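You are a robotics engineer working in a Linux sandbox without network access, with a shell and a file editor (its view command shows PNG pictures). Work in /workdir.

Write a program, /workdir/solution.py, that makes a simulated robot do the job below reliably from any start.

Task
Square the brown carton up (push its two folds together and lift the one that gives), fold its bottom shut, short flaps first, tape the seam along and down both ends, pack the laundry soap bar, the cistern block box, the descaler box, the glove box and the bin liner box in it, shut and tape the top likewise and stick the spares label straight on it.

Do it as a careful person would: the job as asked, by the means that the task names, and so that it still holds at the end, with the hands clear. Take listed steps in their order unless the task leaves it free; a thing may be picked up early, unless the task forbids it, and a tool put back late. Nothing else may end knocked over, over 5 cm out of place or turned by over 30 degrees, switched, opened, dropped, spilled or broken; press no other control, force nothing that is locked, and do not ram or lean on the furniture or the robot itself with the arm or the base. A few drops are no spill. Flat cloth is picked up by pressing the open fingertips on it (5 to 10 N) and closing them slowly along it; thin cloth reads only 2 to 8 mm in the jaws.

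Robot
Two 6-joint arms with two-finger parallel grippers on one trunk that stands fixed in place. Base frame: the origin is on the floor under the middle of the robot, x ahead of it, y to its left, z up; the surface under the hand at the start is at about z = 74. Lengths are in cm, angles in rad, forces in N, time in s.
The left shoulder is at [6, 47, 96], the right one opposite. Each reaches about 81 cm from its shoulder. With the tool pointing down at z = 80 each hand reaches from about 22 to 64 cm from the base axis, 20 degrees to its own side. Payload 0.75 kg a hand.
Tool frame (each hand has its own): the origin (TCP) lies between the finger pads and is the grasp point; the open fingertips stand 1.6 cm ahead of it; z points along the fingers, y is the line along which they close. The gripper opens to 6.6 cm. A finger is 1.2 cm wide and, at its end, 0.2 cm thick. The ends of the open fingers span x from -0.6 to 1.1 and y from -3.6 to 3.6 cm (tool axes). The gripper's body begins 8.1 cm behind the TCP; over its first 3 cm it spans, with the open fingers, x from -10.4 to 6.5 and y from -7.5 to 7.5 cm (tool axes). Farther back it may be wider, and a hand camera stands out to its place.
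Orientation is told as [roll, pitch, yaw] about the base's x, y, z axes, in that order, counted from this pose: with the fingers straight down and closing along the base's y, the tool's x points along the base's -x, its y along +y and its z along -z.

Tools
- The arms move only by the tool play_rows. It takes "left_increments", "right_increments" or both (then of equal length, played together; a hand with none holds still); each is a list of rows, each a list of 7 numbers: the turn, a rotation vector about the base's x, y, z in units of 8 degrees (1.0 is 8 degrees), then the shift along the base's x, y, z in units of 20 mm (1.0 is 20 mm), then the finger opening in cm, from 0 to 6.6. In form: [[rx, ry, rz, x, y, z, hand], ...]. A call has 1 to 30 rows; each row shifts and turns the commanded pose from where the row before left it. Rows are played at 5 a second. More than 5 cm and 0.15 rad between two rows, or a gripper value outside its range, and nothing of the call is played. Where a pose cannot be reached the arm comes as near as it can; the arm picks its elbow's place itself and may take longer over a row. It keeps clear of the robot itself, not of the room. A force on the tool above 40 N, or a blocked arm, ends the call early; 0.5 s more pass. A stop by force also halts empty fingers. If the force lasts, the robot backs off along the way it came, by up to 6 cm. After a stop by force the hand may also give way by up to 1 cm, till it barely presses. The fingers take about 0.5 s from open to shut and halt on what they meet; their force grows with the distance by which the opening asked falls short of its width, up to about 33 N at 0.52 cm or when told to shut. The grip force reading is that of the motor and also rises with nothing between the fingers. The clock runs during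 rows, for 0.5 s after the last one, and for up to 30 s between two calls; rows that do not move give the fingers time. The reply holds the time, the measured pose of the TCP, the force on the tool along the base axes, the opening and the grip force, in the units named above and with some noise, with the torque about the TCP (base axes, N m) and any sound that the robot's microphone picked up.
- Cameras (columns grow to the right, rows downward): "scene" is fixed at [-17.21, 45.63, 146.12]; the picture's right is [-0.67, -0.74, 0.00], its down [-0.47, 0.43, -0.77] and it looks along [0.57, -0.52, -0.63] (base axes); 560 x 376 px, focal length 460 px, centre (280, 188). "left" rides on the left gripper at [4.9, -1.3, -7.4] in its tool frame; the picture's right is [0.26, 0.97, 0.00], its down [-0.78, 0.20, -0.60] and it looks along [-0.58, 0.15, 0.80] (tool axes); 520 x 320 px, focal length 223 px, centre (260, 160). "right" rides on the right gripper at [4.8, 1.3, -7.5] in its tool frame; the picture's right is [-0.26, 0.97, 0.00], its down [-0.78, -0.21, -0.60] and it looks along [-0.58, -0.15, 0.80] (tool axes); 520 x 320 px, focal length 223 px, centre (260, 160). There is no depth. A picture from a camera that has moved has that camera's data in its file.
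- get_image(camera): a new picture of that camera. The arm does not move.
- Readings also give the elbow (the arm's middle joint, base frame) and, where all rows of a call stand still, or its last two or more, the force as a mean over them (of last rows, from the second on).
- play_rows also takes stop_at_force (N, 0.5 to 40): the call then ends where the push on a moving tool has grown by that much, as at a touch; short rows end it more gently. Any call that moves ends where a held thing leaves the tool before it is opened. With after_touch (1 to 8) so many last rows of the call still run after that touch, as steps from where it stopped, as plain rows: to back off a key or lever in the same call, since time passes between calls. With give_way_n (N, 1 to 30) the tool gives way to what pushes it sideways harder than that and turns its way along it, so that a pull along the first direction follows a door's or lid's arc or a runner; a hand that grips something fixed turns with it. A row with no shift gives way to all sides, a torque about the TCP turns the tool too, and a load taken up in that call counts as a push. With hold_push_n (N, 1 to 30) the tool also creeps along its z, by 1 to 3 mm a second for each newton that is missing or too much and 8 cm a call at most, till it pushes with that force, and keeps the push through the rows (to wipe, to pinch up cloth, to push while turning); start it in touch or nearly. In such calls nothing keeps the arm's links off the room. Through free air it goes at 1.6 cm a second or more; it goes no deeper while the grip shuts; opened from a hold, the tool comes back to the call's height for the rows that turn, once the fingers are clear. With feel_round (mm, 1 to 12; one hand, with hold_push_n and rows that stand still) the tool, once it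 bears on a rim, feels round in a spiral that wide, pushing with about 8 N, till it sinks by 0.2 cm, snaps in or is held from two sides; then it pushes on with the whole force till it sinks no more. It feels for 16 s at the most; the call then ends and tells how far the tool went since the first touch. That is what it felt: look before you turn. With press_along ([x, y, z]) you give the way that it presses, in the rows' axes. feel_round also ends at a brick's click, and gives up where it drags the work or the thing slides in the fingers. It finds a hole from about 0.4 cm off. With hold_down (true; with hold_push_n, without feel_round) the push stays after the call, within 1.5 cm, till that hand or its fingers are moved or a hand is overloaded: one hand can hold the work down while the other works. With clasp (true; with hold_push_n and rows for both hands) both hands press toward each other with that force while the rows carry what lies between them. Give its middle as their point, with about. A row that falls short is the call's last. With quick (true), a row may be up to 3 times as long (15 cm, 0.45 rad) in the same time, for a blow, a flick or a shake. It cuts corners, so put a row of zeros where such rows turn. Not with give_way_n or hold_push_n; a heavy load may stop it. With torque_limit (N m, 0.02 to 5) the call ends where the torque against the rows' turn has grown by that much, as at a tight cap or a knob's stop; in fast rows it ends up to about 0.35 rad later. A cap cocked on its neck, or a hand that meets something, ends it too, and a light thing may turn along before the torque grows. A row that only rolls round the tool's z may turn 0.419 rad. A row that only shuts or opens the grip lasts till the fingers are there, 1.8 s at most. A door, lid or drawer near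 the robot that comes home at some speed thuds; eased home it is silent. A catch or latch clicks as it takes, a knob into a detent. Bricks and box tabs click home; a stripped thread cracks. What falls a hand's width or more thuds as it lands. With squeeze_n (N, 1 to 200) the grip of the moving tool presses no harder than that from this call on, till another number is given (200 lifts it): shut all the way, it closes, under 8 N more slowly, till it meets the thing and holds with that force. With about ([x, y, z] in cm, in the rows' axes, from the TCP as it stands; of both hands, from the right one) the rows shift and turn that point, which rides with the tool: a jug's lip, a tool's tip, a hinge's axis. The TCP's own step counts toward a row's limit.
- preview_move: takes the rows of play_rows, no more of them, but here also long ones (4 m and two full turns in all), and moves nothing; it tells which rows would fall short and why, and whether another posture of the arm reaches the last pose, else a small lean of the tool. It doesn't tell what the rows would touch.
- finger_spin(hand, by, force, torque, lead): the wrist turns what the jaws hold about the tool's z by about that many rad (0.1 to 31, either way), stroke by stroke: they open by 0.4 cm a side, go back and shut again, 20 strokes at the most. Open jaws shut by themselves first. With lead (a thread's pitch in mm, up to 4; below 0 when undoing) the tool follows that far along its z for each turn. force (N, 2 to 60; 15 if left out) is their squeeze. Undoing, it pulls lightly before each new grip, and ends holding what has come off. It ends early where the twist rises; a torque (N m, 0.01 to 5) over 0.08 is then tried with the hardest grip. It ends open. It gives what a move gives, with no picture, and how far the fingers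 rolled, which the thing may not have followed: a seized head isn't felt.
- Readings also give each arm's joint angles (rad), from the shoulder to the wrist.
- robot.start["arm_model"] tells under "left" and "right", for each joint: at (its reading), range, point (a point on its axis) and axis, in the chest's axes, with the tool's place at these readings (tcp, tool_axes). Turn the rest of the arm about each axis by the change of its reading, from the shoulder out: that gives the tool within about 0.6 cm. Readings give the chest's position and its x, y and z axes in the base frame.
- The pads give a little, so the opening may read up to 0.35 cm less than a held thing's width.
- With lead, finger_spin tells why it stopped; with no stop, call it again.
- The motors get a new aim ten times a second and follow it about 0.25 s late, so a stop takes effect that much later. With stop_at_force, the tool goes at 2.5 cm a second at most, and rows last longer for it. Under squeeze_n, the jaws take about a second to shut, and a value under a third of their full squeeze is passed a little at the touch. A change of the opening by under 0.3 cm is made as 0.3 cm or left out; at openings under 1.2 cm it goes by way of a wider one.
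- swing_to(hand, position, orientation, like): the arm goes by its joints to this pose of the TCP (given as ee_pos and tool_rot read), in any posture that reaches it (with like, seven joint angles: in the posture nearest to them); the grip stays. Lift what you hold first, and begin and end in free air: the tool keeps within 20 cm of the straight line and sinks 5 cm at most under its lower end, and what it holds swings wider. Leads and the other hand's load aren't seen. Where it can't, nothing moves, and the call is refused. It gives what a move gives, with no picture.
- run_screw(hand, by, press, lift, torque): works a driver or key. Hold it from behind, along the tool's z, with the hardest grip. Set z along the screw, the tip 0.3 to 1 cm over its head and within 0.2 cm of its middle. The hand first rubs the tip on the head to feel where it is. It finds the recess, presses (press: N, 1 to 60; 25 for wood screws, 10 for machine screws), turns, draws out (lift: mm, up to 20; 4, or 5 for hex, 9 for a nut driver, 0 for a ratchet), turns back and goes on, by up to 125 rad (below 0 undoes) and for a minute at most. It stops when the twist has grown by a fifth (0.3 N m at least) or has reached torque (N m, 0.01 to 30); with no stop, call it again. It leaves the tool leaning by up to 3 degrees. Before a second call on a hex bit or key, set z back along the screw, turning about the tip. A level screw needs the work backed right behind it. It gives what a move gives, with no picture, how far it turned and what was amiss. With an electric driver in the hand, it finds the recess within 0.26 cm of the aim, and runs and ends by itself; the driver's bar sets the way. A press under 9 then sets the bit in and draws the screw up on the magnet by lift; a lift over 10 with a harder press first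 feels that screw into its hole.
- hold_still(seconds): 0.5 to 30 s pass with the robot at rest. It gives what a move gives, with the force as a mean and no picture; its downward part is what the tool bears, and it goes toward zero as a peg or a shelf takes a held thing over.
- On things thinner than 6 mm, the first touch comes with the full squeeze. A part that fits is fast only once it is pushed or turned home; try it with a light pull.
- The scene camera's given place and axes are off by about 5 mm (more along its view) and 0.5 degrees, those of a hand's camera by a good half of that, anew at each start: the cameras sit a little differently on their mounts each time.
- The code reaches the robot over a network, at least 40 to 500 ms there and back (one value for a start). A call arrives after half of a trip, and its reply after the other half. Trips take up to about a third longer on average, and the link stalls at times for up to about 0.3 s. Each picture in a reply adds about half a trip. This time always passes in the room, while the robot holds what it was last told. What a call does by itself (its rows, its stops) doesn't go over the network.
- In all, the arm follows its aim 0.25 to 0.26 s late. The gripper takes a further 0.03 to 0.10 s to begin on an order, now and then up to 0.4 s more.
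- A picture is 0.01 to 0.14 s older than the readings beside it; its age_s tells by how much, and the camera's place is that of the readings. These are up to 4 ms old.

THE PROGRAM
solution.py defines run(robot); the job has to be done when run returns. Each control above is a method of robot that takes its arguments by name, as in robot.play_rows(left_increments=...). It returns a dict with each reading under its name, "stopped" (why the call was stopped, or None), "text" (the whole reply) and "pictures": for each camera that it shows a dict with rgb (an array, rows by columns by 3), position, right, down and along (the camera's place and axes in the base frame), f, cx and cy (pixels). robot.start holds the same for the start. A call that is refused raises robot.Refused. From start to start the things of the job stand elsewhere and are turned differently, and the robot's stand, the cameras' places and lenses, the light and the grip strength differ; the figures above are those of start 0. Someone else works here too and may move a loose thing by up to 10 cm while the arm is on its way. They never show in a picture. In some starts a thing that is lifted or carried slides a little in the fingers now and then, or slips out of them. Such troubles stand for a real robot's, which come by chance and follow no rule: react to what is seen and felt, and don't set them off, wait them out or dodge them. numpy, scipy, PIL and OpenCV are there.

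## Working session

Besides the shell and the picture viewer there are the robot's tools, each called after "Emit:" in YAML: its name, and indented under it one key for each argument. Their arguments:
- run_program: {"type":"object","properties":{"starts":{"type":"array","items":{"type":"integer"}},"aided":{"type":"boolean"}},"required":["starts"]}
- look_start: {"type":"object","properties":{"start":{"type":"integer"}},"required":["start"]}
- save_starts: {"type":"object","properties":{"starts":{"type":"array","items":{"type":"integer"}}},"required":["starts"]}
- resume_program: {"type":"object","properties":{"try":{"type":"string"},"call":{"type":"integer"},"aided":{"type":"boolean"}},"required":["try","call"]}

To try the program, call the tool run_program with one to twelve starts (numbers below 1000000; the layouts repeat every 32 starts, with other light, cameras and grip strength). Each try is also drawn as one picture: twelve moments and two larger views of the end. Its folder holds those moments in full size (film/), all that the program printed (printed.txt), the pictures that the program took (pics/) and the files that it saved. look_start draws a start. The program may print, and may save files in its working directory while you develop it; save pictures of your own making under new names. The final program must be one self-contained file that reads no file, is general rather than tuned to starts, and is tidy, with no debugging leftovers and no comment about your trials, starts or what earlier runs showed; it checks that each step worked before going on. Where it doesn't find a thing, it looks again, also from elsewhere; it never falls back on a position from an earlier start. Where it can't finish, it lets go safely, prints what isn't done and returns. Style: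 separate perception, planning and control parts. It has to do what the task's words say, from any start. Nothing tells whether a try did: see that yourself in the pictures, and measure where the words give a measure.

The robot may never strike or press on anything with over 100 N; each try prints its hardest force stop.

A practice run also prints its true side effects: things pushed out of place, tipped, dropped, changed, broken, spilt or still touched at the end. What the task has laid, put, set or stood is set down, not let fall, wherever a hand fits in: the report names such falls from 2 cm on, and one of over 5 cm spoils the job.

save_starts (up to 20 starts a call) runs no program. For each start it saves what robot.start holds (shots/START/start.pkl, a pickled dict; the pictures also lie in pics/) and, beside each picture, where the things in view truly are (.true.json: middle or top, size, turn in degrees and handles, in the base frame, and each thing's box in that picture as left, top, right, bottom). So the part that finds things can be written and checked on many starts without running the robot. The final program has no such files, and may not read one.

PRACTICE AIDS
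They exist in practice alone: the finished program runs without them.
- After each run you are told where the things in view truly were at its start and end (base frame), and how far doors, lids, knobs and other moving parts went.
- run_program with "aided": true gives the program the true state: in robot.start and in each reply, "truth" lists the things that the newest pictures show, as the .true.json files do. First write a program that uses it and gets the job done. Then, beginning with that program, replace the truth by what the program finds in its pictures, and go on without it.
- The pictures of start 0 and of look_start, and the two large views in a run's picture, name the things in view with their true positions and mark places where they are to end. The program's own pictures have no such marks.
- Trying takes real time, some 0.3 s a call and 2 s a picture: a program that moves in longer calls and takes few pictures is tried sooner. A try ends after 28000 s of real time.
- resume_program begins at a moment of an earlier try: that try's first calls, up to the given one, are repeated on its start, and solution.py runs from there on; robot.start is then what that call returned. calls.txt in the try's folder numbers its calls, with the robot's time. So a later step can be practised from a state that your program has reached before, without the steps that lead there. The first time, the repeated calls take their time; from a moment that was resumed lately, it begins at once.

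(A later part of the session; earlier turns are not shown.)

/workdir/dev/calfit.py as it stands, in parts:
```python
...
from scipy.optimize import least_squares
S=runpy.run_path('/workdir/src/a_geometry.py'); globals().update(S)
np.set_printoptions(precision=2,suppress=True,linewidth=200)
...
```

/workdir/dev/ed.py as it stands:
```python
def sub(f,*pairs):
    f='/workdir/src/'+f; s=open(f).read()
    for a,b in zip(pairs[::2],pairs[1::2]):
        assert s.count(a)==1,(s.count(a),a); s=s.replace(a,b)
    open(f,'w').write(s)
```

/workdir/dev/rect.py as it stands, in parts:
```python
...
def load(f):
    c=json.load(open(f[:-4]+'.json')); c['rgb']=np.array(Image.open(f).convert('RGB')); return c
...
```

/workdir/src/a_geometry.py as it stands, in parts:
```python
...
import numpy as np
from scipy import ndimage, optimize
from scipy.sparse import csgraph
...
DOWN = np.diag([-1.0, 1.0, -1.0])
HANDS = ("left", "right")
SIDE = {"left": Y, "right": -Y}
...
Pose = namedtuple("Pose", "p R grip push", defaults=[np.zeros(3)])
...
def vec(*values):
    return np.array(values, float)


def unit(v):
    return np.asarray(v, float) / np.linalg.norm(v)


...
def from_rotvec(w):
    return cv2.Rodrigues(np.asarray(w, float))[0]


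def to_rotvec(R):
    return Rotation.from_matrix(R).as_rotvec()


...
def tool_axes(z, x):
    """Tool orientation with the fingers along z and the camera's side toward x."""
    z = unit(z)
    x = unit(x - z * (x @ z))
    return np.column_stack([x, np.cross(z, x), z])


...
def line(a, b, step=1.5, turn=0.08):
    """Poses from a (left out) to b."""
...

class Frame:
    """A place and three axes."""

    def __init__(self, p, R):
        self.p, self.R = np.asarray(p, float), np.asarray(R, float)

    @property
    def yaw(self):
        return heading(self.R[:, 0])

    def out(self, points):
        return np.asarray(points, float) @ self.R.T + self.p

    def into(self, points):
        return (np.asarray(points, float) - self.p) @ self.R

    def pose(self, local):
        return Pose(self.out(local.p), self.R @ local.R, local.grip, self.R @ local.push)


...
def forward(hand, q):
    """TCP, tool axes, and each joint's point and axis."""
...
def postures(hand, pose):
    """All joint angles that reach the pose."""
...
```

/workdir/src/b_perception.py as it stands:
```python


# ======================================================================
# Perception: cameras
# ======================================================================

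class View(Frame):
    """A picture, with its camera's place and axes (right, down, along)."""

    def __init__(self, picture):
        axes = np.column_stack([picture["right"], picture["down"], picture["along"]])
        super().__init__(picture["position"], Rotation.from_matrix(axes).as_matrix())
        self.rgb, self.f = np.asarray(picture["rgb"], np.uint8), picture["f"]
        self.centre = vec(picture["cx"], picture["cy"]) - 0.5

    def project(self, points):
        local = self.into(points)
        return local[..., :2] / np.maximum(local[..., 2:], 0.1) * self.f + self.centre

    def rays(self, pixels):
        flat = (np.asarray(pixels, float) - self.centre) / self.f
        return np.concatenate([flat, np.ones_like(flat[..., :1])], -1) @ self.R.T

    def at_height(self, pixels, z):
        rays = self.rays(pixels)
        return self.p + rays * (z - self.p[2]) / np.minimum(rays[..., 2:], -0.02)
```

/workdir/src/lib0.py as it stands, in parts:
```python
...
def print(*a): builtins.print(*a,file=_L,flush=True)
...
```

Emit:
run_program:
  starts: [10,3,17]
  aided: true

```text
start 10: the program ran to its end; ended at 111 s after 47 calls; force stops 0; side effects: none; picture: runs/040_start10/film.png
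truly, at the start (base frame, cm): brown carton middle [38.3, -12.6, 74.2], turned -81.0 degrees; laundry soap bar middle [36.8, 33.6, 75.7], turned 66.0 degrees; brown carton inside top [33.6, -13.3, 82.8], turned -81.0 degrees; cistern block box middle [28.8, 13.2, 75.5], turned -10.0 degrees; descaler box middle [25.2, 26.7, 75.8], turned -92.0 degrees; glove box middle [28.2, -46.0, 75.9], turned 1.0 degrees; bin liner box middle [47.2, -48.7, 76.0], turned 1.0 degrees; spares label middle [44.1, 13.5, 81.5], turned -108.0 degrees; brown carton back bottom flap middle [31.3, -30.8, 75.2], turned to 0.0 degrees (shut 90.0, open 0.0); brown carton back wall middle [40.9, -29.3, 75.2], turned to 178.0 degrees (shut 90.0, open 0.0); brown carton front bottom flap middle [28.7, -14.0, 74.2], turned to 0.0 degrees (shut 90.0, open 0.0); brown carton left bottom flap middle [28.6, -10.5, 74.9], turned to 0.0 degrees (shut 90.0, open 0.0); brown carton left wall middle [37.7, -9.1, 74.9], turned to 2.0 degrees (shut 90.0, open 0.0); brown carton back top flap middle [50.4, -27.9, 75.2], turned to 0.0 degrees (shut 90.0, open 0.0); brown carton front top flap middle [47.8, -11.1, 74.2], turned to 0.0 degrees (shut 90.0, open 0.0); brown carton left top flap middle [46.9, -7.7, 74.9], turned to 0.0 degrees (shut 90.0, open 0.0)
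truly, at the end (base frame, cm): brown carton middle [38.3, -12.6, 74.2], turned -81.0 degrees; laundry soap bar middle [36.8, 33.6, 75.7], turned 66.0 degrees; brown carton inside top [33.6, -13.3, 82.8], turned -81.0 degrees; cistern block box middle [28.8, 13.2, 75.5], turned -10.0 degrees; descaler box middle [25.2, 26.7, 75.8], turned -92.0 degrees; glove box middle [28.2, -46.0, 75.9], turned 1.0 degrees; bin liner box middle [47.2, -48.7, 76.0], turned 1.0 degrees; spares label middle [44.1, 13.5, 81.5], turned -108.0 degrees; red tape gun middle [44.3, -60.3, 76.9], turned 2.0 degrees; brown carton right bottom flap middle [32.3, -34.2, 74.5], turned to -0.0 degrees (shut 90.0, open 0.0); brown carton back bottom flap middle [31.3, -30.8, 75.2], turned to 0.0 degrees (shut 90.0, open 0.0); brown carton back wall middle [40.9, -29.3, 75.2], turned to 178.0 degrees (shut 90.0, open 0.0); brown carton back top flap middle [50.4, -27.9, 75.2], turned to 0.0 degrees (shut 90.0, open 0.0)
truly, parts that move: brown carton back bottom flap turns from 90 (shut) to 0 (open) degrees: 0 at the start, 0 to 0 on the way, 0 at the end; brown carton back wall turns from 90 (shut) to 0 (open) degrees: 178 at the start, 178 to 178 on the way, 178 at the end; brown carton front bottom flap turns from 90 (shut) to 0 (open) degrees: 0 at the start, 0 to 0 on the way, 0 at the end; brown carton left bottom flap turns from 90 (shut) to 0 (open) degrees: 0 at the start, 0 to 0 on the way, 0 at the end; brown carton left wall turns from 90 (shut) to 0 (open) degrees: 2 at the start, 2 to 2 on the way, 2 at the end; brown carton back top flap turns from 90 (shut) to 0 (open) degrees: 0 at the start, 0 to 0 on the way, 0 at the end; brown carton front top flap turns from 90 (shut) to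 0 (open) degrees: 0 at the start, 0 to 0 on the way, 0 at the end; brown carton left top flap turns from 90 (shut) to 0 (open) degrees: 0 at the start, 0 to 0 on the way, 0 at the end

start 3: the program ran to its end; ended at 121 s after 46 calls; force stops 0; side effects: none; picture: runs/040_start3/film.png
truly, at the start (base frame, cm): brown carton middle [45.5, -3.1, 74.2], turned -87.0 degrees; laundry soap bar middle [38.6, 15.0, 75.7], turned -14.0 degrees; brown carton inside top [40.8, -3.3, 82.8], turned -87.0 degrees; cistern block box middle [38.2, 25.9, 75.5], turned -20.0 degrees; descaler box middle [39.4, 38.0, 75.8], turned 43.0 degrees; glove box middle [35.7, -36.7, 75.9], turned -23.0 degrees; bin liner box middle [59.1, -38.9, 76.0], turned -164.0 degrees; spares label middle [49.8, 27.4, 81.5], turned -84.0 degrees; brown carton left bottom flap middle [36.1, 0.0, 74.9], turned to 0.0 degrees (shut 90.0, open 0.0); brown carton left wall middle [45.3, 0.4, 74.9], turned to 2.0 degrees (shut 90.0, open 0.0); brown carton front bottom flap middle [35.9, -3.6, 74.2], turned to 0.0 degrees (shut 90.0, open 0.0); brown carton back bottom flap middle [36.7, -20.5, 75.2], turned to 0.0 degrees (shut 90.0, open 0.0); label feeder middle [52.4, 27.7, 77.7], turned -84.0 degrees; brown carton back wall middle [46.3, -20.0, 75.2], turned to 178.0 degrees (shut 90.0, open 0.0); brown carton left top flap middle [54.5, 0.9, 74.9], turned to 0.0 degrees (shut 90.0, open 0.0); brown carton right wall middle [46.5, -23.6, 74.5], turned to 2.0 degrees (shut 90.0, open 0.0)
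truly, at the end (base frame, cm): brown carton middle [45.5, -3.1, 74.2], turned -87.0 degrees; laundry soap bar middle [38.6, 15.0, 75.7], turned -14.0 degrees; brown carton inside top [40.8, -3.3, 82.8], turned -87.0 degrees; cistern block box middle [38.2, 25.9, 75.5], turned -20.0 degrees; descaler box middle [39.4, 38.0, 75.8], turned 43.0 degrees; glove box middle [35.7, -36.7, 75.9], turned -23.0 degrees; bin liner box middle [59.1, -38.9, 76.0], turned -164.0 degrees; spares label middle [49.8, 27.4, 81.5], turned -84.0 degrees; red tape gun middle [49.0, -53.0, 76.9], turned -9.0 degrees; brown carton right bottom flap middle [37.3, -24.0, 74.5], turned to -0.0 degrees (shut 90.0, open 0.0); label feeder middle [52.4, 27.7, 77.7], turned -84.0 degrees; brown carton back bottom flap middle [36.7, -20.5, 75.2], turned to 0.0 degrees (shut 90.0, open 0.0); brown carton back wall middle [46.3, -20.0, 75.2], turned to 178.0 degrees (shut 90.0, open 0.0)
truly, parts that move: brown carton left bottom flap turns from 90 (shut) to 0 (open) degrees: 0 at the start, 0 to 0 on the way, 0 at the end; brown carton left wall turns from 90 (shut) to 0 (open) degrees: 2 at the start, 2 to 2 on the way, 2 at the end; brown carton front bottom flap turns from 90 (shut) to 0 (open) degrees: 0 at the start, 0 to 0 on the way, 0 at the end; brown carton back bottom flap turns from 90 (shut) to 0 (open) degrees: 0 at the start, 0 to 0 on the way, 0 at the end; brown carton back wall turns from 90 (shut) to 0 (open) degrees: 178 at the start, 178 to 178 on the way, 178 at the end; brown carton left top flap turns from 90 (shut) to 0 (open) degrees: 0 at the start, 0 to 0 on the way, 0 at the end; brown carton right wall turns from 90 (shut) to 0 (open) degrees: 2 at the start, 2 to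 2 on the way, 2 at the end; brown carton back top flap turns from 90 (shut) to 0 (open) degrees: 0 at the start, 0 to 0 on the way, 0 at the end

start 17: the program ran to its end; ended at 110 s after 46 calls; force stops 0; side effects: none; picture: runs/040_start17/film.png
truly, at the start (base frame, cm): brown carton middle [39.2, -3.5, 74.2], turned -92.0 degrees; laundry soap bar middle [28.7, 15.6, 75.7], turned 16.0 degrees; brown carton inside top [34.5, -3.3, 82.8], turned -92.0 degrees; cistern block box middle [29.6, 24.8, 75.5], turned -6.0 degrees; descaler box middle [28.2, 36.1, 75.8], turned 2.0 degrees; glove box middle [27.2, -36.6, 75.9], turned -17.0 degrees; bin liner box middle [43.1, -38.4, 76.0], turned -26.0 degrees; spares label middle [43.8, 22.4, 81.5], turned -111.0 degrees; label feeder middle [46.2, 21.5, 77.7], turned -111.0 degrees; brown carton back wall middle [38.7, -20.4, 75.2], turned to 178.0 degrees (shut 90.0, open 0.0); brown carton back top flap middle [48.4, -20.7, 75.2], turned to 0.0 degrees (shut 90.0, open 0.0); brown carton back bottom flap middle [29.1, -20.2, 75.2], turned to 0.0 degrees (shut 90.0, open 0.0); brown carton left wall middle [39.3, 0.1, 74.9], turned to 2.0 degrees (shut 90.0, open 0.0); brown carton front top flap middle [48.9, -3.7, 74.2], turned to 0.0 degrees (shut 90.0, open 0.0); brown carton front bottom flap middle [29.6, -3.2, 74.2], turned to 0.0 degrees (shut 90.0, open 0.0); brown carton left bottom flap middle [30.1, 0.3, 74.9], turned to 0.0 degrees (shut 90.0, open 0.0)
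truly, at the end (base frame, cm): brown carton middle [39.2, -3.5, 74.2], turned -92.0 degrees; laundry soap bar middle [28.7, 15.6, 75.7], turned 16.0 degrees; brown carton inside top [34.5, -3.3, 82.8], turned -92.0 degrees; cistern block box middle [29.6, 24.8, 75.5], turned -6.0 degrees; descaler box middle [28.2, 36.1, 75.8], turned 2.0 degrees; glove box middle [27.2, -36.6, 75.9], turned -17.0 degrees; bin liner box middle [43.1, -38.4, 76.0], turned -26.0 degrees; spares label middle [43.8, 22.4, 81.5], turned -111.0 degrees; red tape gun middle [42.4, -51.5, 76.9], turned 0.0 degrees; brown carton right bottom flap middle [29.4, -23.7, 74.5], turned to -0.0 degrees (shut 90.0, open 0.0); brown carton right wall middle [38.6, -24.0, 74.5], turned to 2.0 degrees (shut 90.0, open 0.0); brown carton back bottom flap middle [29.1, -20.2, 75.2], turned to 0.0 degrees (shut 90.0, open 0.0); label feeder middle [46.2, 21.5, 77.7], turned -111.0 degrees; brown carton back wall middle [38.7, -20.4, 75.2], turned to 178.0 degrees (shut 90.0, open 0.0)
truly, parts that move: brown carton back wall turns from 90 (shut) to 0 (open) degrees: 178 at the start, 178 to 178 on the way, 178 at the end; brown carton back top flap turns from 90 (shut) to 0 (open) degrees: 0 at the start, 0 to 0 on the way, 0 at the end; brown carton back bottom flap turns from 90 (shut) to 0 (open) degrees: 0 at the start, 0 to 0 on the way, 0 at the end; brown carton left wall turns from 90 (shut) to 0 (open) degrees: 2 at the start, 2 to 2 on the way, 2 at the end; brown carton front top flap turns from 90 (shut) to 0 (open) degrees: 0 at the start, 0 to 0 on the way, 0 at the end; brown carton front bottom flap turns from 90 (shut) to 0 (open) degrees: 0 at the start, 0 to 0 on the way, 0 at the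 end; brown carton left bottom flap turns from 90 (shut) to 0 (open) degrees: 0 at the start, 0 to 0 on the way, 0 at the end; brown carton left top flap turns from 90 (shut) to 0 (open) degrees: 0 at the start, 0 to 0 on the way, 0 at the end
```

```bash
cd /workdir; dev/l | head -40; RUN=040_start10 dev/v 5 .6
```

```text
/workdir/runs/040_start17 46 109.9 s play_rows
left (34, np.float64(46.0), 106) [-0.07 -0.    1.87  0.25  1.42 -0.35]
left (48, np.float64(42.0), 104) [ 0.22  0.36  1.4   0.06  1.58 -1.6 ]
left (32, np.float64(28.0), 108) [ 0.41 -0.11  1.92  0.23  1.2   0.85]
left (44, np.float64(22.0), 104) [0.54 0.73 0.87 0.04 1.92 0.05]
left (30, np.float64(12.0), 106) [ 1.07  0.52  1.15 -0.35  1.72 -0.28]
left (38, 0, 110) the left arm finds no way to where it has to go
left (46, np.float64(4.0), 106) the left arm finds no way to where it has to go
left (38, -2, 106) the left arm finds no way to where it has to go
left (42, np.float64(6.0), 98) [ 0.97  0.55  1.35 -0.77  0.55 -0.06]
left (34, np.float64(20.0), 100) [ 0.51  0.09  2.1   1.51  0.59 -0.96]
left (46, np.float64(32.0), 100) [ 0.18  0.53  1.36  0.84  1.55 -0.99]
left (28, np.float64(36.0), 96) [ 0.81 -0.32  2.66 -1.72  0.41  0.63]
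right (34, np.float64(-46.0), 106) [-0.07 -0.01  1.88  0.25  1.42 -0.35]
right (48, np.float64(-42.0), 104) [ 0.22  0.37  1.39  0.06  1.58 -1.6 ]
right (32, np.float64(-28.0), 108) [ 0.41 -0.11  1.93  0.23  1.2   0.85]
right (44, np.float64(-22.0), 104) [0.54 0.72 0.87 0.04 1.92 0.05]
right (30, np.float64(-12.0), 106) [ 1.07  0.53  1.15 -0.36  1.71 -0.28]
right (38, 0, 110) the right arm finds no way to where it has to go
right (46, np.float64(-4.0), 106) the right arm finds no way to where it has to go
right (38, -2, 106) the right arm finds no way to where it has to go
right (42, np.float64(-6.0), 98) the right arm finds no way to where it has to go
right (34, np.float64(-20.0), 100) [ 0.67 -0.01  2.08 -0.02  0.25  0.64]
right (46, np.float64(-32.0), 100) [ 0.19  0.54  1.37  0.84  1.55 -1.  ]
right (28, np.float64(-36.0), 96) [ 0.81 -0.31  2.67 -1.74  0.41  0.65]
/workdir/runs/040_start10 19
```

View /workdir/v/a.png

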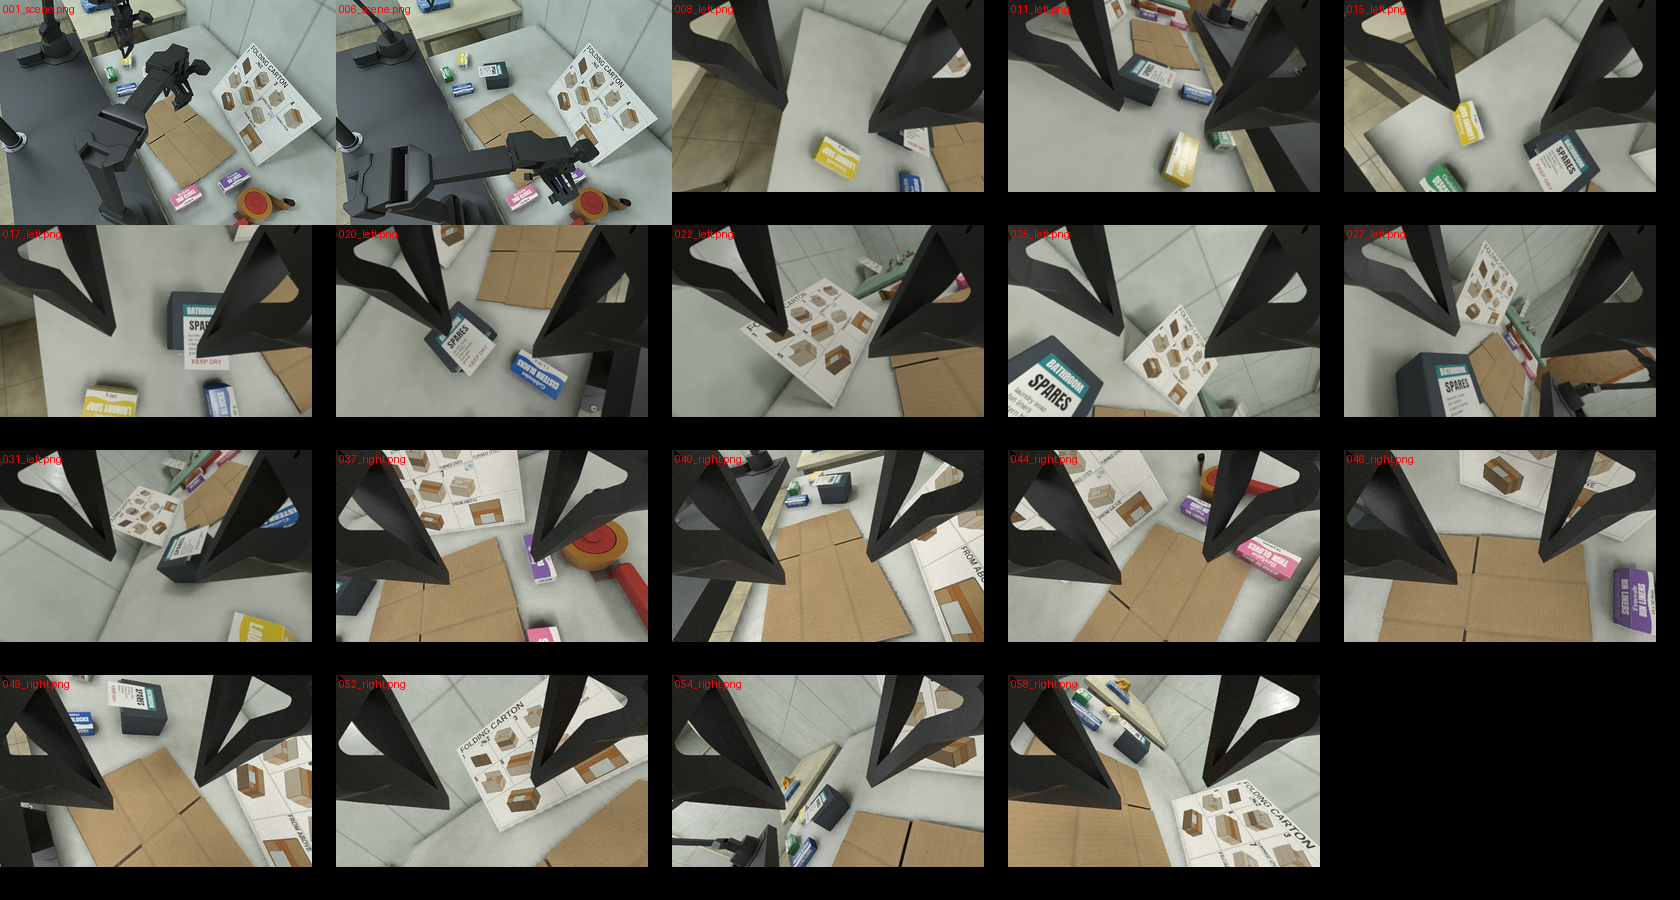

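```bash
cd /workdir && cat >> src/b_perception.py <<'E'


class Calibration:
    """How the arms and cameras differ from their readings.

    For each camera: the shift and turn of its mount; for those on an arm also the
    shift of the arm's foot and the offsets of its joints.
    """

    SPREAD = np.array([
        [0.2] * 3 + [0.005] * 3 + [0.45, 0.45, 0.12] + [0.015, 0.008, 0.008, 0.045, 0.02, 0.035],
        [0.2] * 3 + [0.005] * 3 + [0.45, 0.45, 0.12] + [0.015, 0.008, 0.008, 0.045, 0.02, 0.035],
        [0.5] * 3 + [0.008] * 3 + [0.0] * 9])

    def __init__(self, values=None):
        table = np.zeros(self.SPREAD.shape)
        if values is not None:
            table[self.SPREAD > 0] = values * self.SPREAD[self.SPREAD > 0]
        rows = dict(zip((*HANDS, "scene"), table))
        self.mount = {name: Frame(row[:3], from_rotvec(row[3:6])) for name, row in rows.items()}
        self.foot = {hand: rows[hand][6:9] for hand in HANDS}
        self.offset = {hand: rows[hand][9:] for hand in HANDS}

    def on_arm(self, hand, q, frame):
        """Where a frame that rides on the tool truly is, at these joint readings."""
        read, true = Frame(*forward(hand, q)[:2]), Frame(*forward(hand, q + self.offset[hand])[:2])
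        return Frame(true.out(read.into(frame.p)) + self.foot[hand], true.R @ read.R.T @ frame.R)

    def camera(self, view):
        frame = self.on_arm(view.name, view.q, view.given) if view.name in HANDS else view.given
        return Frame(frame.out(self.mount[view.name].p), frame.R @ self.mount[view.name].R)

    def correct(self, view):
        frame = self.camera(view)
        view.p, view.R = frame.p, frame.R
        return view


def finger_mask(views):
    """The part of a hand camera's pictures that stays dark whatever it looks at."""
    brightest = np.percentile([cv2.blur(view.rgb.max(2), (3, 3)) for view in views], 90, axis=0)
    return ndimage.binary_dilation(brightest < 0.5 * np.percentile(brightest, 75), iterations=4)


def features(view, hidden):
    gray = cv2.resize(cv2.cvtColor(view.rgb, cv2.COLOR_RGB2GRAY), None, fx=2, fy=2, interpolation=cv2.INTER_CUBIC)
    free = None if hidden is None else np.kron(~hidden, np.ones((2, 2))).astype(np.uint8)
    keys, words = cv2.SIFT_create(1500, contrastThreshold=0.025, enable_precise_upscale=True).detectAndCompute(gray, free)
    if not keys:
        return np.zeros((0, 2)), np.zeros((0, 128))
    return (np.array([k.pt for k in keys]) - 0.5) / 2, np.sqrt(words / words.sum(1, keepdims=True))


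def match(a, b, found_a, found_b, slack):
    """Pairs of features that look alike and whose rays nearly meet ahead of both cameras."""
    ra, rb = (r / np.linalg.norm(r, axis=1, keepdims=True) for r in (a.rays(found_a[0]), b.rays(found_b[0])))
    if min(len(ra), len(rb)) < 2:
        return []
    base = unit(b.p - a.p)
    na, nb = np.cross(base, ra), np.cross(base, rb)
    scale = np.hypot(np.linalg.norm(na, axis=1)[:, None], np.linalg.norm(nb, axis=1))
    meets = (np.abs(na @ rb.T) < slack * scale) & (na @ nb.T > 0) & ((ra @ base)[:, None] - rb @ base > -slack)
    unlike = np.sqrt(np.maximum(2 - 2 * found_a[1] @ found_b[1].T, 0))
    unlike[~meets] = 0.62
    best, second = unlike.argmin(1), np.partition(unlike, 1, axis=1)[:, 1]
    return [(i, j) for i, j in enumerate(best)
            if unlike[i, j] < min(0.45, 0.8 * second[i]) and unlike[:, j].argmin() == i]


class Tracks:
    """Spots that are seen in several views."""

    def __init__(self, views, found, slack, chained):
        self.views = views
        pixels = np.vstack([f[0] for f in found])
        owner = np.concatenate([np.full(len(f[0]), k) for k, f in enumerate(found)])
        first = np.searchsorted(owner, range(len(views)))
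        pairs = np.array([(first[a] + i, first[b] + j) for a in range(len(views)) for b in range(a)
                          if np.linalg.norm(views[a].p - views[b].p) > 2
                          for i, j in match(views[a], views[b], found[a], found[b], slack)], int).reshape(-1, 2)
        members, self.track = pairs.ravel(), np.arange(pairs.size) // 2
        if chained:
            links = sparse.coo_matrix((np.ones(len(pairs)), pairs.T), shape=(len(owner),) * 2)
            members = np.unique(pairs)
            self.track = np.unique(csgraph.connected_components(links)[1][members], return_inverse=True)[1]
        self.owner, self.pixels = owner[members], pixels[members]
        self.focal = np.array([view.f for view in views])[self.owner]
        self.flat = (self.pixels - np.array([view.centre for view in views])[self.owner]) / self.focal[:, None]
        self.weight, self.range = np.ones(len(members)), np.full(len(members), 40.0)
        self.sum = sparse.csr_matrix((np.ones(len(members)), (self.track, np.arange(len(members)))))

    def errors(self, cameras):
        """By how many pixels each sighting misses the place where its track's rays meet."""
        p, R = np.array([c.p for c in cameras])[self.owner], np.array([c.R for c in cameras])[self.owner]
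        normals = R[:, :, :2] - R[:, :, 2:] * self.flat[:, None, :]
        weighted = normals @ normals.transpose(0, 2, 1) * (self.weight / self.range ** 2)[:, None, None]
        left = (self.sum @ weighted.reshape(-1, 9)).reshape(-1, 3, 3) + 1e-12 * np.eye(3)
        self.points = np.linalg.solve(left, (self.sum @ np.einsum("nij,nj->ni", weighted, p))[..., None])[..., 0]
        local = np.einsum("ni,nij->nj", self.points[self.track] - p, R)
        self.depth = np.maximum(local[:, 2], 5.0)
        return (local[:, :2] / self.depth[:, None] - self.flat) * self.focal[:, None]

    def reweigh(self, cameras, tolerance):
        for _ in range(3):
            miss = np.linalg.norm(self.errors(cameras), axis=1)
            self.weight, self.range = 1 / (1 + (miss / tolerance) ** 2) ** 2, self.depth
        return miss


def calibrate(views, hidden):
    """The calibration under which the views agree best, and how many sightings each camera has in it."""
    found = [features(view, hidden.get(view.name)) for view in views]
    values = np.zeros(np.count_nonzero(Calibration.SPREAD))

    def cameras(v):
        calibration = Calibration(v)
        return [calibration.camera(view) for view in views]

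    for slack, chained, tolerances in ((0.11, False, (16, 10, 6, 4, 2.5, 1.5)), (0.012, False, (1.5, 1)),
                                       (0.005, True, (1.5, 1, 1, 0.8, 0.8))):
        tracks = Tracks([Calibration(values).correct(view) for view in views], found, slack, chained)
        for tolerance in tolerances:
            miss = tracks.reweigh(cameras(values), tolerance)
            scale = np.sqrt(tracks.weight)[:, None] / (0.7 * tolerance)
            values = gauss_newton(lambda v: np.r_[(tracks.errors(cameras(v)) * scale).ravel(), v], values)
    good = np.array([view.name for view in views])[tracks.owner[miss < 1]]
    return Calibration(values), {hand: np.sum(good == hand) for hand in HANDS}, tracks, miss
E
PYTHONPATH=dev python3 - <<'E'
from ed import sub
sub('b_perception.py','''    def __init__(self, picture):
''','''    def __init__(self, name, picture, q):
''','''        self.rgb, self.f =''','''        self.name, self.q, self.given = name, q, Frame(self.p, self.R)
        self.rgb, self.f =''')
sub('a_geometry.py','import ndimage, optimize','import ndimage, optimize, sparse','''class Frame:
''','''def gauss_newton(residuals, values, step=1e-3):
    """One step toward the least sum of squares."""
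    now = residuals(values)
    slopes = np.column_stack([(residuals(values + d) - now) / step for d in np.eye(len(values)) * step])
    return values - np.linalg.lstsq(slopes, now, rcond=None)[0]


class Frame:
''')
E
cat > dev/S.py <<'E'
import glob,pickle,time,sys,json,os
exec(''.join(open(f).read() for f in sorted(glob.glob('/workdir/src/[a-f]_*.py'))))
np.set_printoptions(precision=2,suppress=True,linewidth=200)
E
cat > dev/batest.py <<'E'
exec(open('/workdir/dev/S.py').read())
for s in (10,3,17):
    D,T=pickle.load(open(f'/workdir/runs/{sys.argv[1]}_start{s}/views.pkl','rb')); V=[View(n,p,q) for n,q,p in D]
    t=time.time(); hid={h:finger_mask([v for v in V if v.name==h]) for h in HANDS}
    C,n,tr,miss=calibrate(V,hid); print(s,n,'t',round(time.time()-t,1),'median miss',np.median(miss),np.bincount(tr.owner[miss<1]))
    for h in HANDS: print(' ',h,np.degrees(C.offset[h]),C.foot[h],C.mount[h].p,np.degrees(to_rotvec(C.mount[h].R)))
    print('  scene',C.mount['scene'].p,np.degrees(to_rotvec(C.mount['scene'].R)))
    ref={(10,'right'):([-.99,-.12,.15,3.49,-.5,0],[-.09,-.36,.03]),(3,'right'):([.79,-.1,.48,-2.92,1.22,0],[.64,.35,.13]),(3,'left'):([-.32,-.16,.43,1.09,.7,0],[.44,.11,.03])}
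    for (k,h),(o,f) in ref.items():
        if k==s:
            Q=[q for P in [Pose(vec(35,-5,80),DOWN,0),Pose(vec(30,-5,100),tool_axes(-SIDE[h],Z),0),Pose(vec(45,0,78)+40*SIDE[h],DOWN,0)] for q in postures(h,P)[:1]]
            print('  err',h,*[forward(h,q+C.offset[h])[0]+C.foot[h]-forward(h,q+np.radians(o))[0]-f for q in Q])
E
python3 dev/batest.py 040
```

```text
10 {'left': np.int64(429), 'right': np.int64(865)} t 13.5 median miss 0.5557601000161091 [ 76   3  23  53  63  49  55  87  66  30 129 134  71 100 116 142  76  97]
  left [ 5.17 -5.52  3.51  3.96 -4.51 13.7 ] [-0.87 -1.06  0.52] [-1.18  0.7   2.2 ] [3.49 1.88 1.33]
  right [-1.51 -2.15 -1.26  6.28  3.38 -0.96] [ 0.92  1.   -0.45] [ 0.92  0.73 -2.21] [-0.37 -0.67 -0.73]
  scene [-0.09  0.7   1.01] [-1.69 -1.97  0.92]
  err right [0.67 1.66 2.06] [1.7  1.18 3.62] [1.26 1.81 1.5 ]
3 {'left': np.int64(988), 'right': np.int64(786)} t 20.4 median miss 1.5867191880274434 [ 63 111  68  95 230 121  71  88 110  94  67 106  82  79  89 125  95 143]
  left [ 2.98  7.71 -6.54 -3.89  0.9  -3.17] [-0.63  0.25  0.09] [-2.61 -4.09  1.49] [-0.27 -1.22 -0.23]
  right [ 7.93  5.78 -3.54  3.07 -1.27  7.79] [ 0.54  0.22 -0.13] [ 1.04 -6.51  4.05] [-3.    0.12  0.09]
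  scene [ 0.31 -0.13 -0.83] [-2.11  0.19  3.48]
  err right [-6.44  5.27 -3.72] [-2.21  4.09 -2.65] [ 0.08  6.51 -2.99]
  err left [-2.41 -0.92 -4.49] [-3.71 -3.45 -3.95] [ 1.07 -1.43 -3.06]
17 {'left': np.int64(198), 'right': np.int64(679)} t 7.8 median miss 0.3329709832428294 [140   7  27  18  26  23  38  25   9  25  47 101  18 102  55 168  40 148]
  left [ -2.42  -1.86   2.94  10.76  -3.92 -15.2 ] [-0.11 -1.46  0.1 ] [ 2.79  0.45 -0.9 ] [2.66 3.64 2.47]
  right [ 2.54 -1.03 -0.17 -0.73 -0.86 -0.42] [-0.77  1.48 -0.07] [ 1.1   0.47 -0.05] [ 0.47 -0.97 -0.98]
  scene [-0.76 -0.24  0.93] [-1.38 -0.2   0.58]
```

```bash
cd /workdir && cat > /tmp/t.py <<'E'
exec(open('/workdir/dev/S.py').read())
D,T=pickle.load(open(f'/workdir/runs/040_start10/views.pkl','rb')); V=[View(n,p,q) for n,q,p in D]
hid={h:finger_mask([v for v in V if v.name==h]) for h in HANDS}
found=[features(v,hid.get(v.name)) for v in V]; print([len(f[0]) for f in found])
ims=[]
for a,b in((3,4),(7,15),(10,12),(0,15)):
    m=match(V[a],V[b],found[a],found[b],.11); im=np.zeros((376,1080,3),np.uint8); A=V[a].rgb.copy(); B=V[b].rgb.copy()
    if a: A[hid[V[a].name]]=(0,0,90)
    B[hid[V[b].name]]=(0,0,90); im[:len(A),:A.shape[1]]=A; im[:320,560:]=B
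    for i,j in m: cv2.line(im,tuple(found[a][0][i].astype(int)),tuple((found[b][0][j]+(560,0)).astype(int)),(255,0,0),1)
    ims.append(im); print(len(m))
cv2.imwrite('/workdir/v/a.png',cv2.resize(np.vstack([np.hstack(ims[:2]),np.hstack(ims[2:])]),None,fx=.75,fy=.75,interpolation=cv2.INTER_AREA)[...,::-1])
E
python3 /tmp/t.py
```

```text
[1500, 309, 603, 635, 468, 571, 580, 843, 823, 636, 1273, 1232, 1271, 1100, 1184, 1295, 1145, 1305]
97
37
103
76
```

View /workdir/v/a.png

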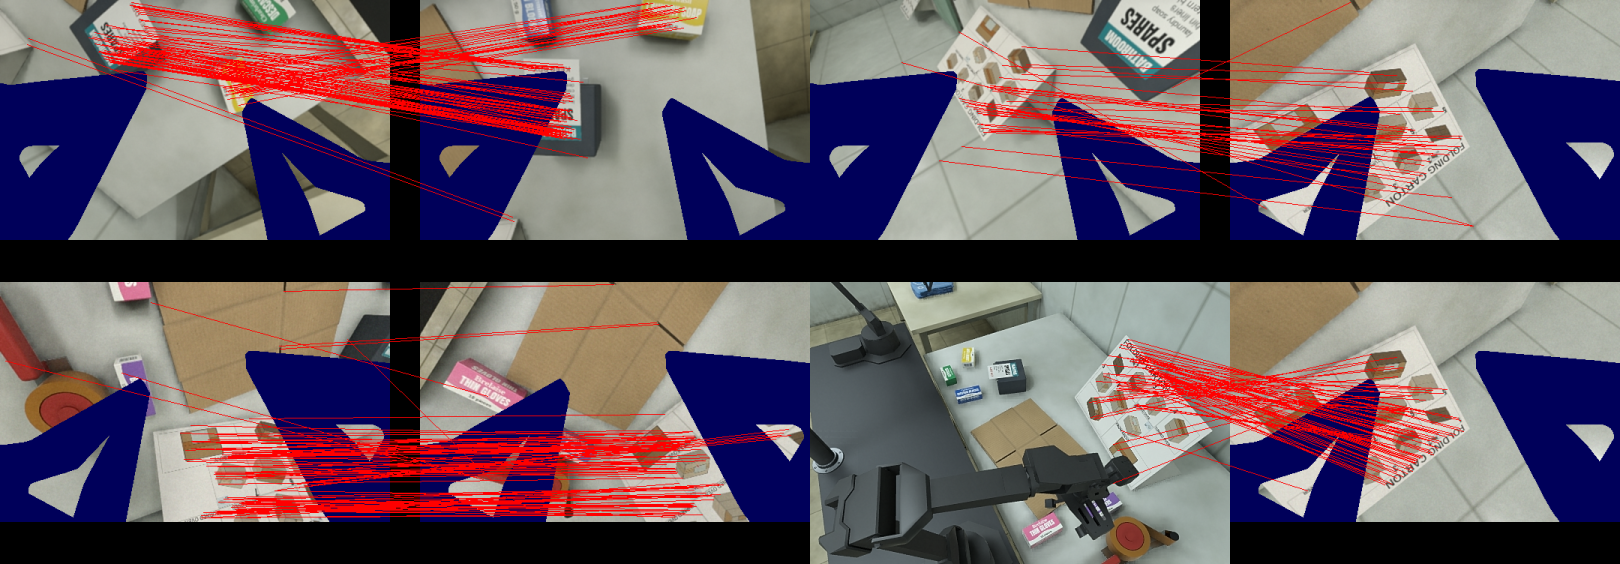

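```bash
cd /workdir && cat > /tmp/t.py <<'E'
exec(open('/workdir/dev/S.py').read())
D,T=pickle.load(open(f'/workdir/runs/040_start10/views.pkl','rb')); V=[View(n,p,q) for n,q,p in D if n=='right']
for v in V:
    F=Frame(*forward('right',v.q)[:2]); print(F.into(v.p),np.degrees(to_rotvec(F.R.T@v.R)))
hid={h:finger_mask([v for v in V if v.name==h]) for h in ['right']}
found=[features(v,hid.get(v.name)) for v in V]
C=Calibration(); C.offset['right']=np.radians([-.99,-.12,.15,3.49,-.5,0])
for q6 in (-4,-2,0,2,4):
    C.offset['right'][5]=np.radians(q6); cams=[C.camera(v) for v in V]; tr=Tracks(V,found,.11,False); m=tr.reweigh(cams,5); print(q6,len(m),np.percentile(m,[10,25,50,75]))
values=np.zeros(36); cameras=lambda x:[Calibration(x).camera(v) for v in V]
for tol in (16,10,6,4,2.5,1.5,1,1):
    m=tr.reweigh(cameras(values),tol); sc=np.sqrt(tr.weight)[:,None]/(.7*tol)
    values=gauss_newton(lambda v: np.r_[(tr.errors(cameras(v))*sc).ravel(),v],values); print(tol,np.percentile(m,[25,50,75]),values[15:30])
E
python3 /tmp/t.py
```

```text
[ 4.83  1.34 -7.48] [-25.77 -33.47 100.91]
[ 4.85  1.36 -7.5 ] [-25.81 -33.36 100.92]
[ 4.81  1.36 -7.55] [-25.85 -33.39 101.  ]
[ 4.82  1.37 -7.52] [-25.78 -33.4  100.89]
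[ 4.84  1.35 -7.52] [-25.76 -33.49 100.83]
[ 4.84  1.35 -7.53] [-25.73 -33.47 100.82]
[ 4.81  1.35 -7.54] [-25.79 -33.47 100.8 ]
[ 4.83  1.34 -7.54] [-25.64 -33.47 100.86]
-4 2764 [0.46 1.09 2.55 7.83]
-2 2764 [0.15 0.54 1.25 3.63]
0 2764 [0.14 0.39 0.86 2.73]
2 2764 [0.48 1.21 2.21 4.75]
4 2764 [0.65 1.71 3.25 7.89]
16 [ 1.93  4.89 10.22] [  4.19   5.71  -6.55  -2.87  18.31 -18.29  -0.01  -0.    -0.01   0.01   4.16  -5.33   1.67  -0.27   4.8 ]
10 [1.04 2.6  9.22] [ 1.43  7.76  2.23  2.7   3.27  1.61  0.04 -0.11 -0.06 -0.29  3.35 -2.13  2.46 -2.96  1.34]
6 [ 0.27  2.62 16.39] [-3.35  7.45  6.73  8.88  4.83  1.71 -0.35  0.06  0.17  0.47 -2.02  0.75  3.67 -4.18  1.82]
4 [ 0.02  2.13 25.99] [  3.28   8.73   1.37 -11.83   3.52   2.58  -2.06  -0.33   1.17   3.28  18.67  -6.51   2.68   2.19   1.57]
2.5 [ 0.01  1.47 19.12] [  8.08   7.1   -1.8  -23.74   5.45   2.42 -13.78   0.95   0.78  13.7   10.03  -1.1    2.85   5.73   1.69]
1.5 [ 0.    1.61 24.96] [  8.41   5.46  -2.91 -16.67   5.3    3.15  -1.56   0.78   0.38   2.65  11.51   0.35   2.78   3.72   1.37]
1 [ 0.    0.65 23.53] [ 6.74  7.29 -5.38 -7.1   2.99  1.12 -0.74  0.34  0.03  1.08  2.3   3.74  2.51  2.05  0.86]
1 [ 0.    0.29 18.39] [  6.69   6.68  -5.12  -6.47   2.6    1.08 -10.38   2.87   0.78  11.76  -0.4    6.18   2.55   1.63   0.7 ]
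```

```bash
cd /workdir && PYTHONPATH=dev python3 - <<'E'
from ed import sub
sub('b_perception.py','''        self.weight, self.range = np.ones(len(members)), np.full(len(members), 40.0)
''','''        self.range = np.full(len(members), 40.0)
''',''' * (self.weight / self.range ** 2)[:, None, None]''',''' / self.range[:, None, None] ** 2''',
'''        self.depth = np.maximum(local[:, 2], 5.0)
        return (local[:, :2] / self.depth[:, None] - self.flat) * self.focal[:, None]

    def reweigh(self, cameras, tolerance):
        for _ in range(3):
            miss = np.linalg.norm(self.errors(cameras), axis=1)
            self.weight, self.range = 1 / (1 + (miss / tolerance) ** 2) ** 2, self.depth
        return miss
''','''        self.depth = np.maximum(local[:, 2], 5.0)
        return (local[:, :2] / self.depth[:, None] - self.flat) * self.focal[:, None]

    def misses(self, cameras):
        """For each sighting, the error of its whole track; endless for spots too near or too far."""
        self.errors(cameras)
        self.range = self.depth
        squares = (self.errors(cameras) ** 2).sum(1) + 1e9 * ((self.depth < 12) | (self.depth > 400))
        return np.sqrt(self.sum @ squares / (np.bincount(self.track) - 1))[self.track]
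''','''            miss = tracks.reweigh(cameras(values), tolerance)
            scale = np.sqrt(tracks.weight)[:, None] / (0.7 * tolerance)
''','''            miss = tracks.misses(cameras(values))
            scale = (1 / (1 + (miss / tolerance) ** 2) / tolerance)[:, None]
''')
E
python3 dev/batest.py 040
```

```text
10 {'left': np.int64(1818), 'right': np.int64(1874)} t 13.3 median miss 0.5969783091509165 [260  81 126 223 153 172 237 297 301 228 250 208 215 126 266 315 188 306]
  left [-1.54 -0.11 -0.39  4.38  2.31 -3.63] [ 0.12  0.42 -0.09] [-0.1  -0.03 -0.41] [ 0.29 -0.02  0.11]
  right [-0.93 -0.13  0.24  3.32 -0.52 -0.76] [-0.29 -0.1   0.07] [-0.16 -0.06 -0.14] [0.01 0.27 0.22]
  scene [ 0.36  0.03 -0.38] [ 0.33  0.13 -0.09]
  err right [-0.23  0.22  0.01] [-0.31  0.26 -0.03] [-0.25  0.25  0.02]
3 {'left': np.int64(2962), 'right': np.int64(2068)} t 21.5 median miss 0.6587855446134334 [239 278 348 433 419 298 257 348 251 330 303 176 242 172 209 377 286 303]
  left [-0.49 -0.14  0.51  1.17  0.68  0.34] [-0.04  0.02 -0.01] [ 0.04 -0.08  0.58] [-0.08 -0.09 -0.05]
  right [ 1.02  0.04  0.47 -2.62  1.08  1.6 ] [0.46 0.04 0.01] [-0.05  0.03  0.2 ] [ 0.08 -0.09 -0.03]
  scene [-0.46  0.23 -0.13] [-0.32 -0.27  0.4 ]
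  err right [-0.41 -0.14 -0.24] [-0.23 -0.21 -0.22] [-0.21 -0.09 -0.21]
  err left [-0.37  0.01 -0.1 ] [-0.32  0.   -0.11] [-0.52  0.01 -0.08]
17 {'left': np.int64(1474), 'right': np.int64(1237)} t 7.2 median miss 0.54343255078772 [297  32 130 201 167 179 221 159 189 196 144 149  89 136 116 280 112 211]
  left [ 0.15  0.19 -0.43 -0.48  1.42  0.7 ] [0.2  0.07 0.02] [ 0.26 -0.12  0.4 ] [0.14 0.06 0.03]
  right [ 0.47  0.04 -0.18 -1.06 -0.27 -3.  ] [-0.12  0.05  0.01] [-0.14  0.17  0.03] [-0.15 -0.08 -0.11]
  scene [0.17 0.36 0.48] [-0.27  0.08 -0.16]
```

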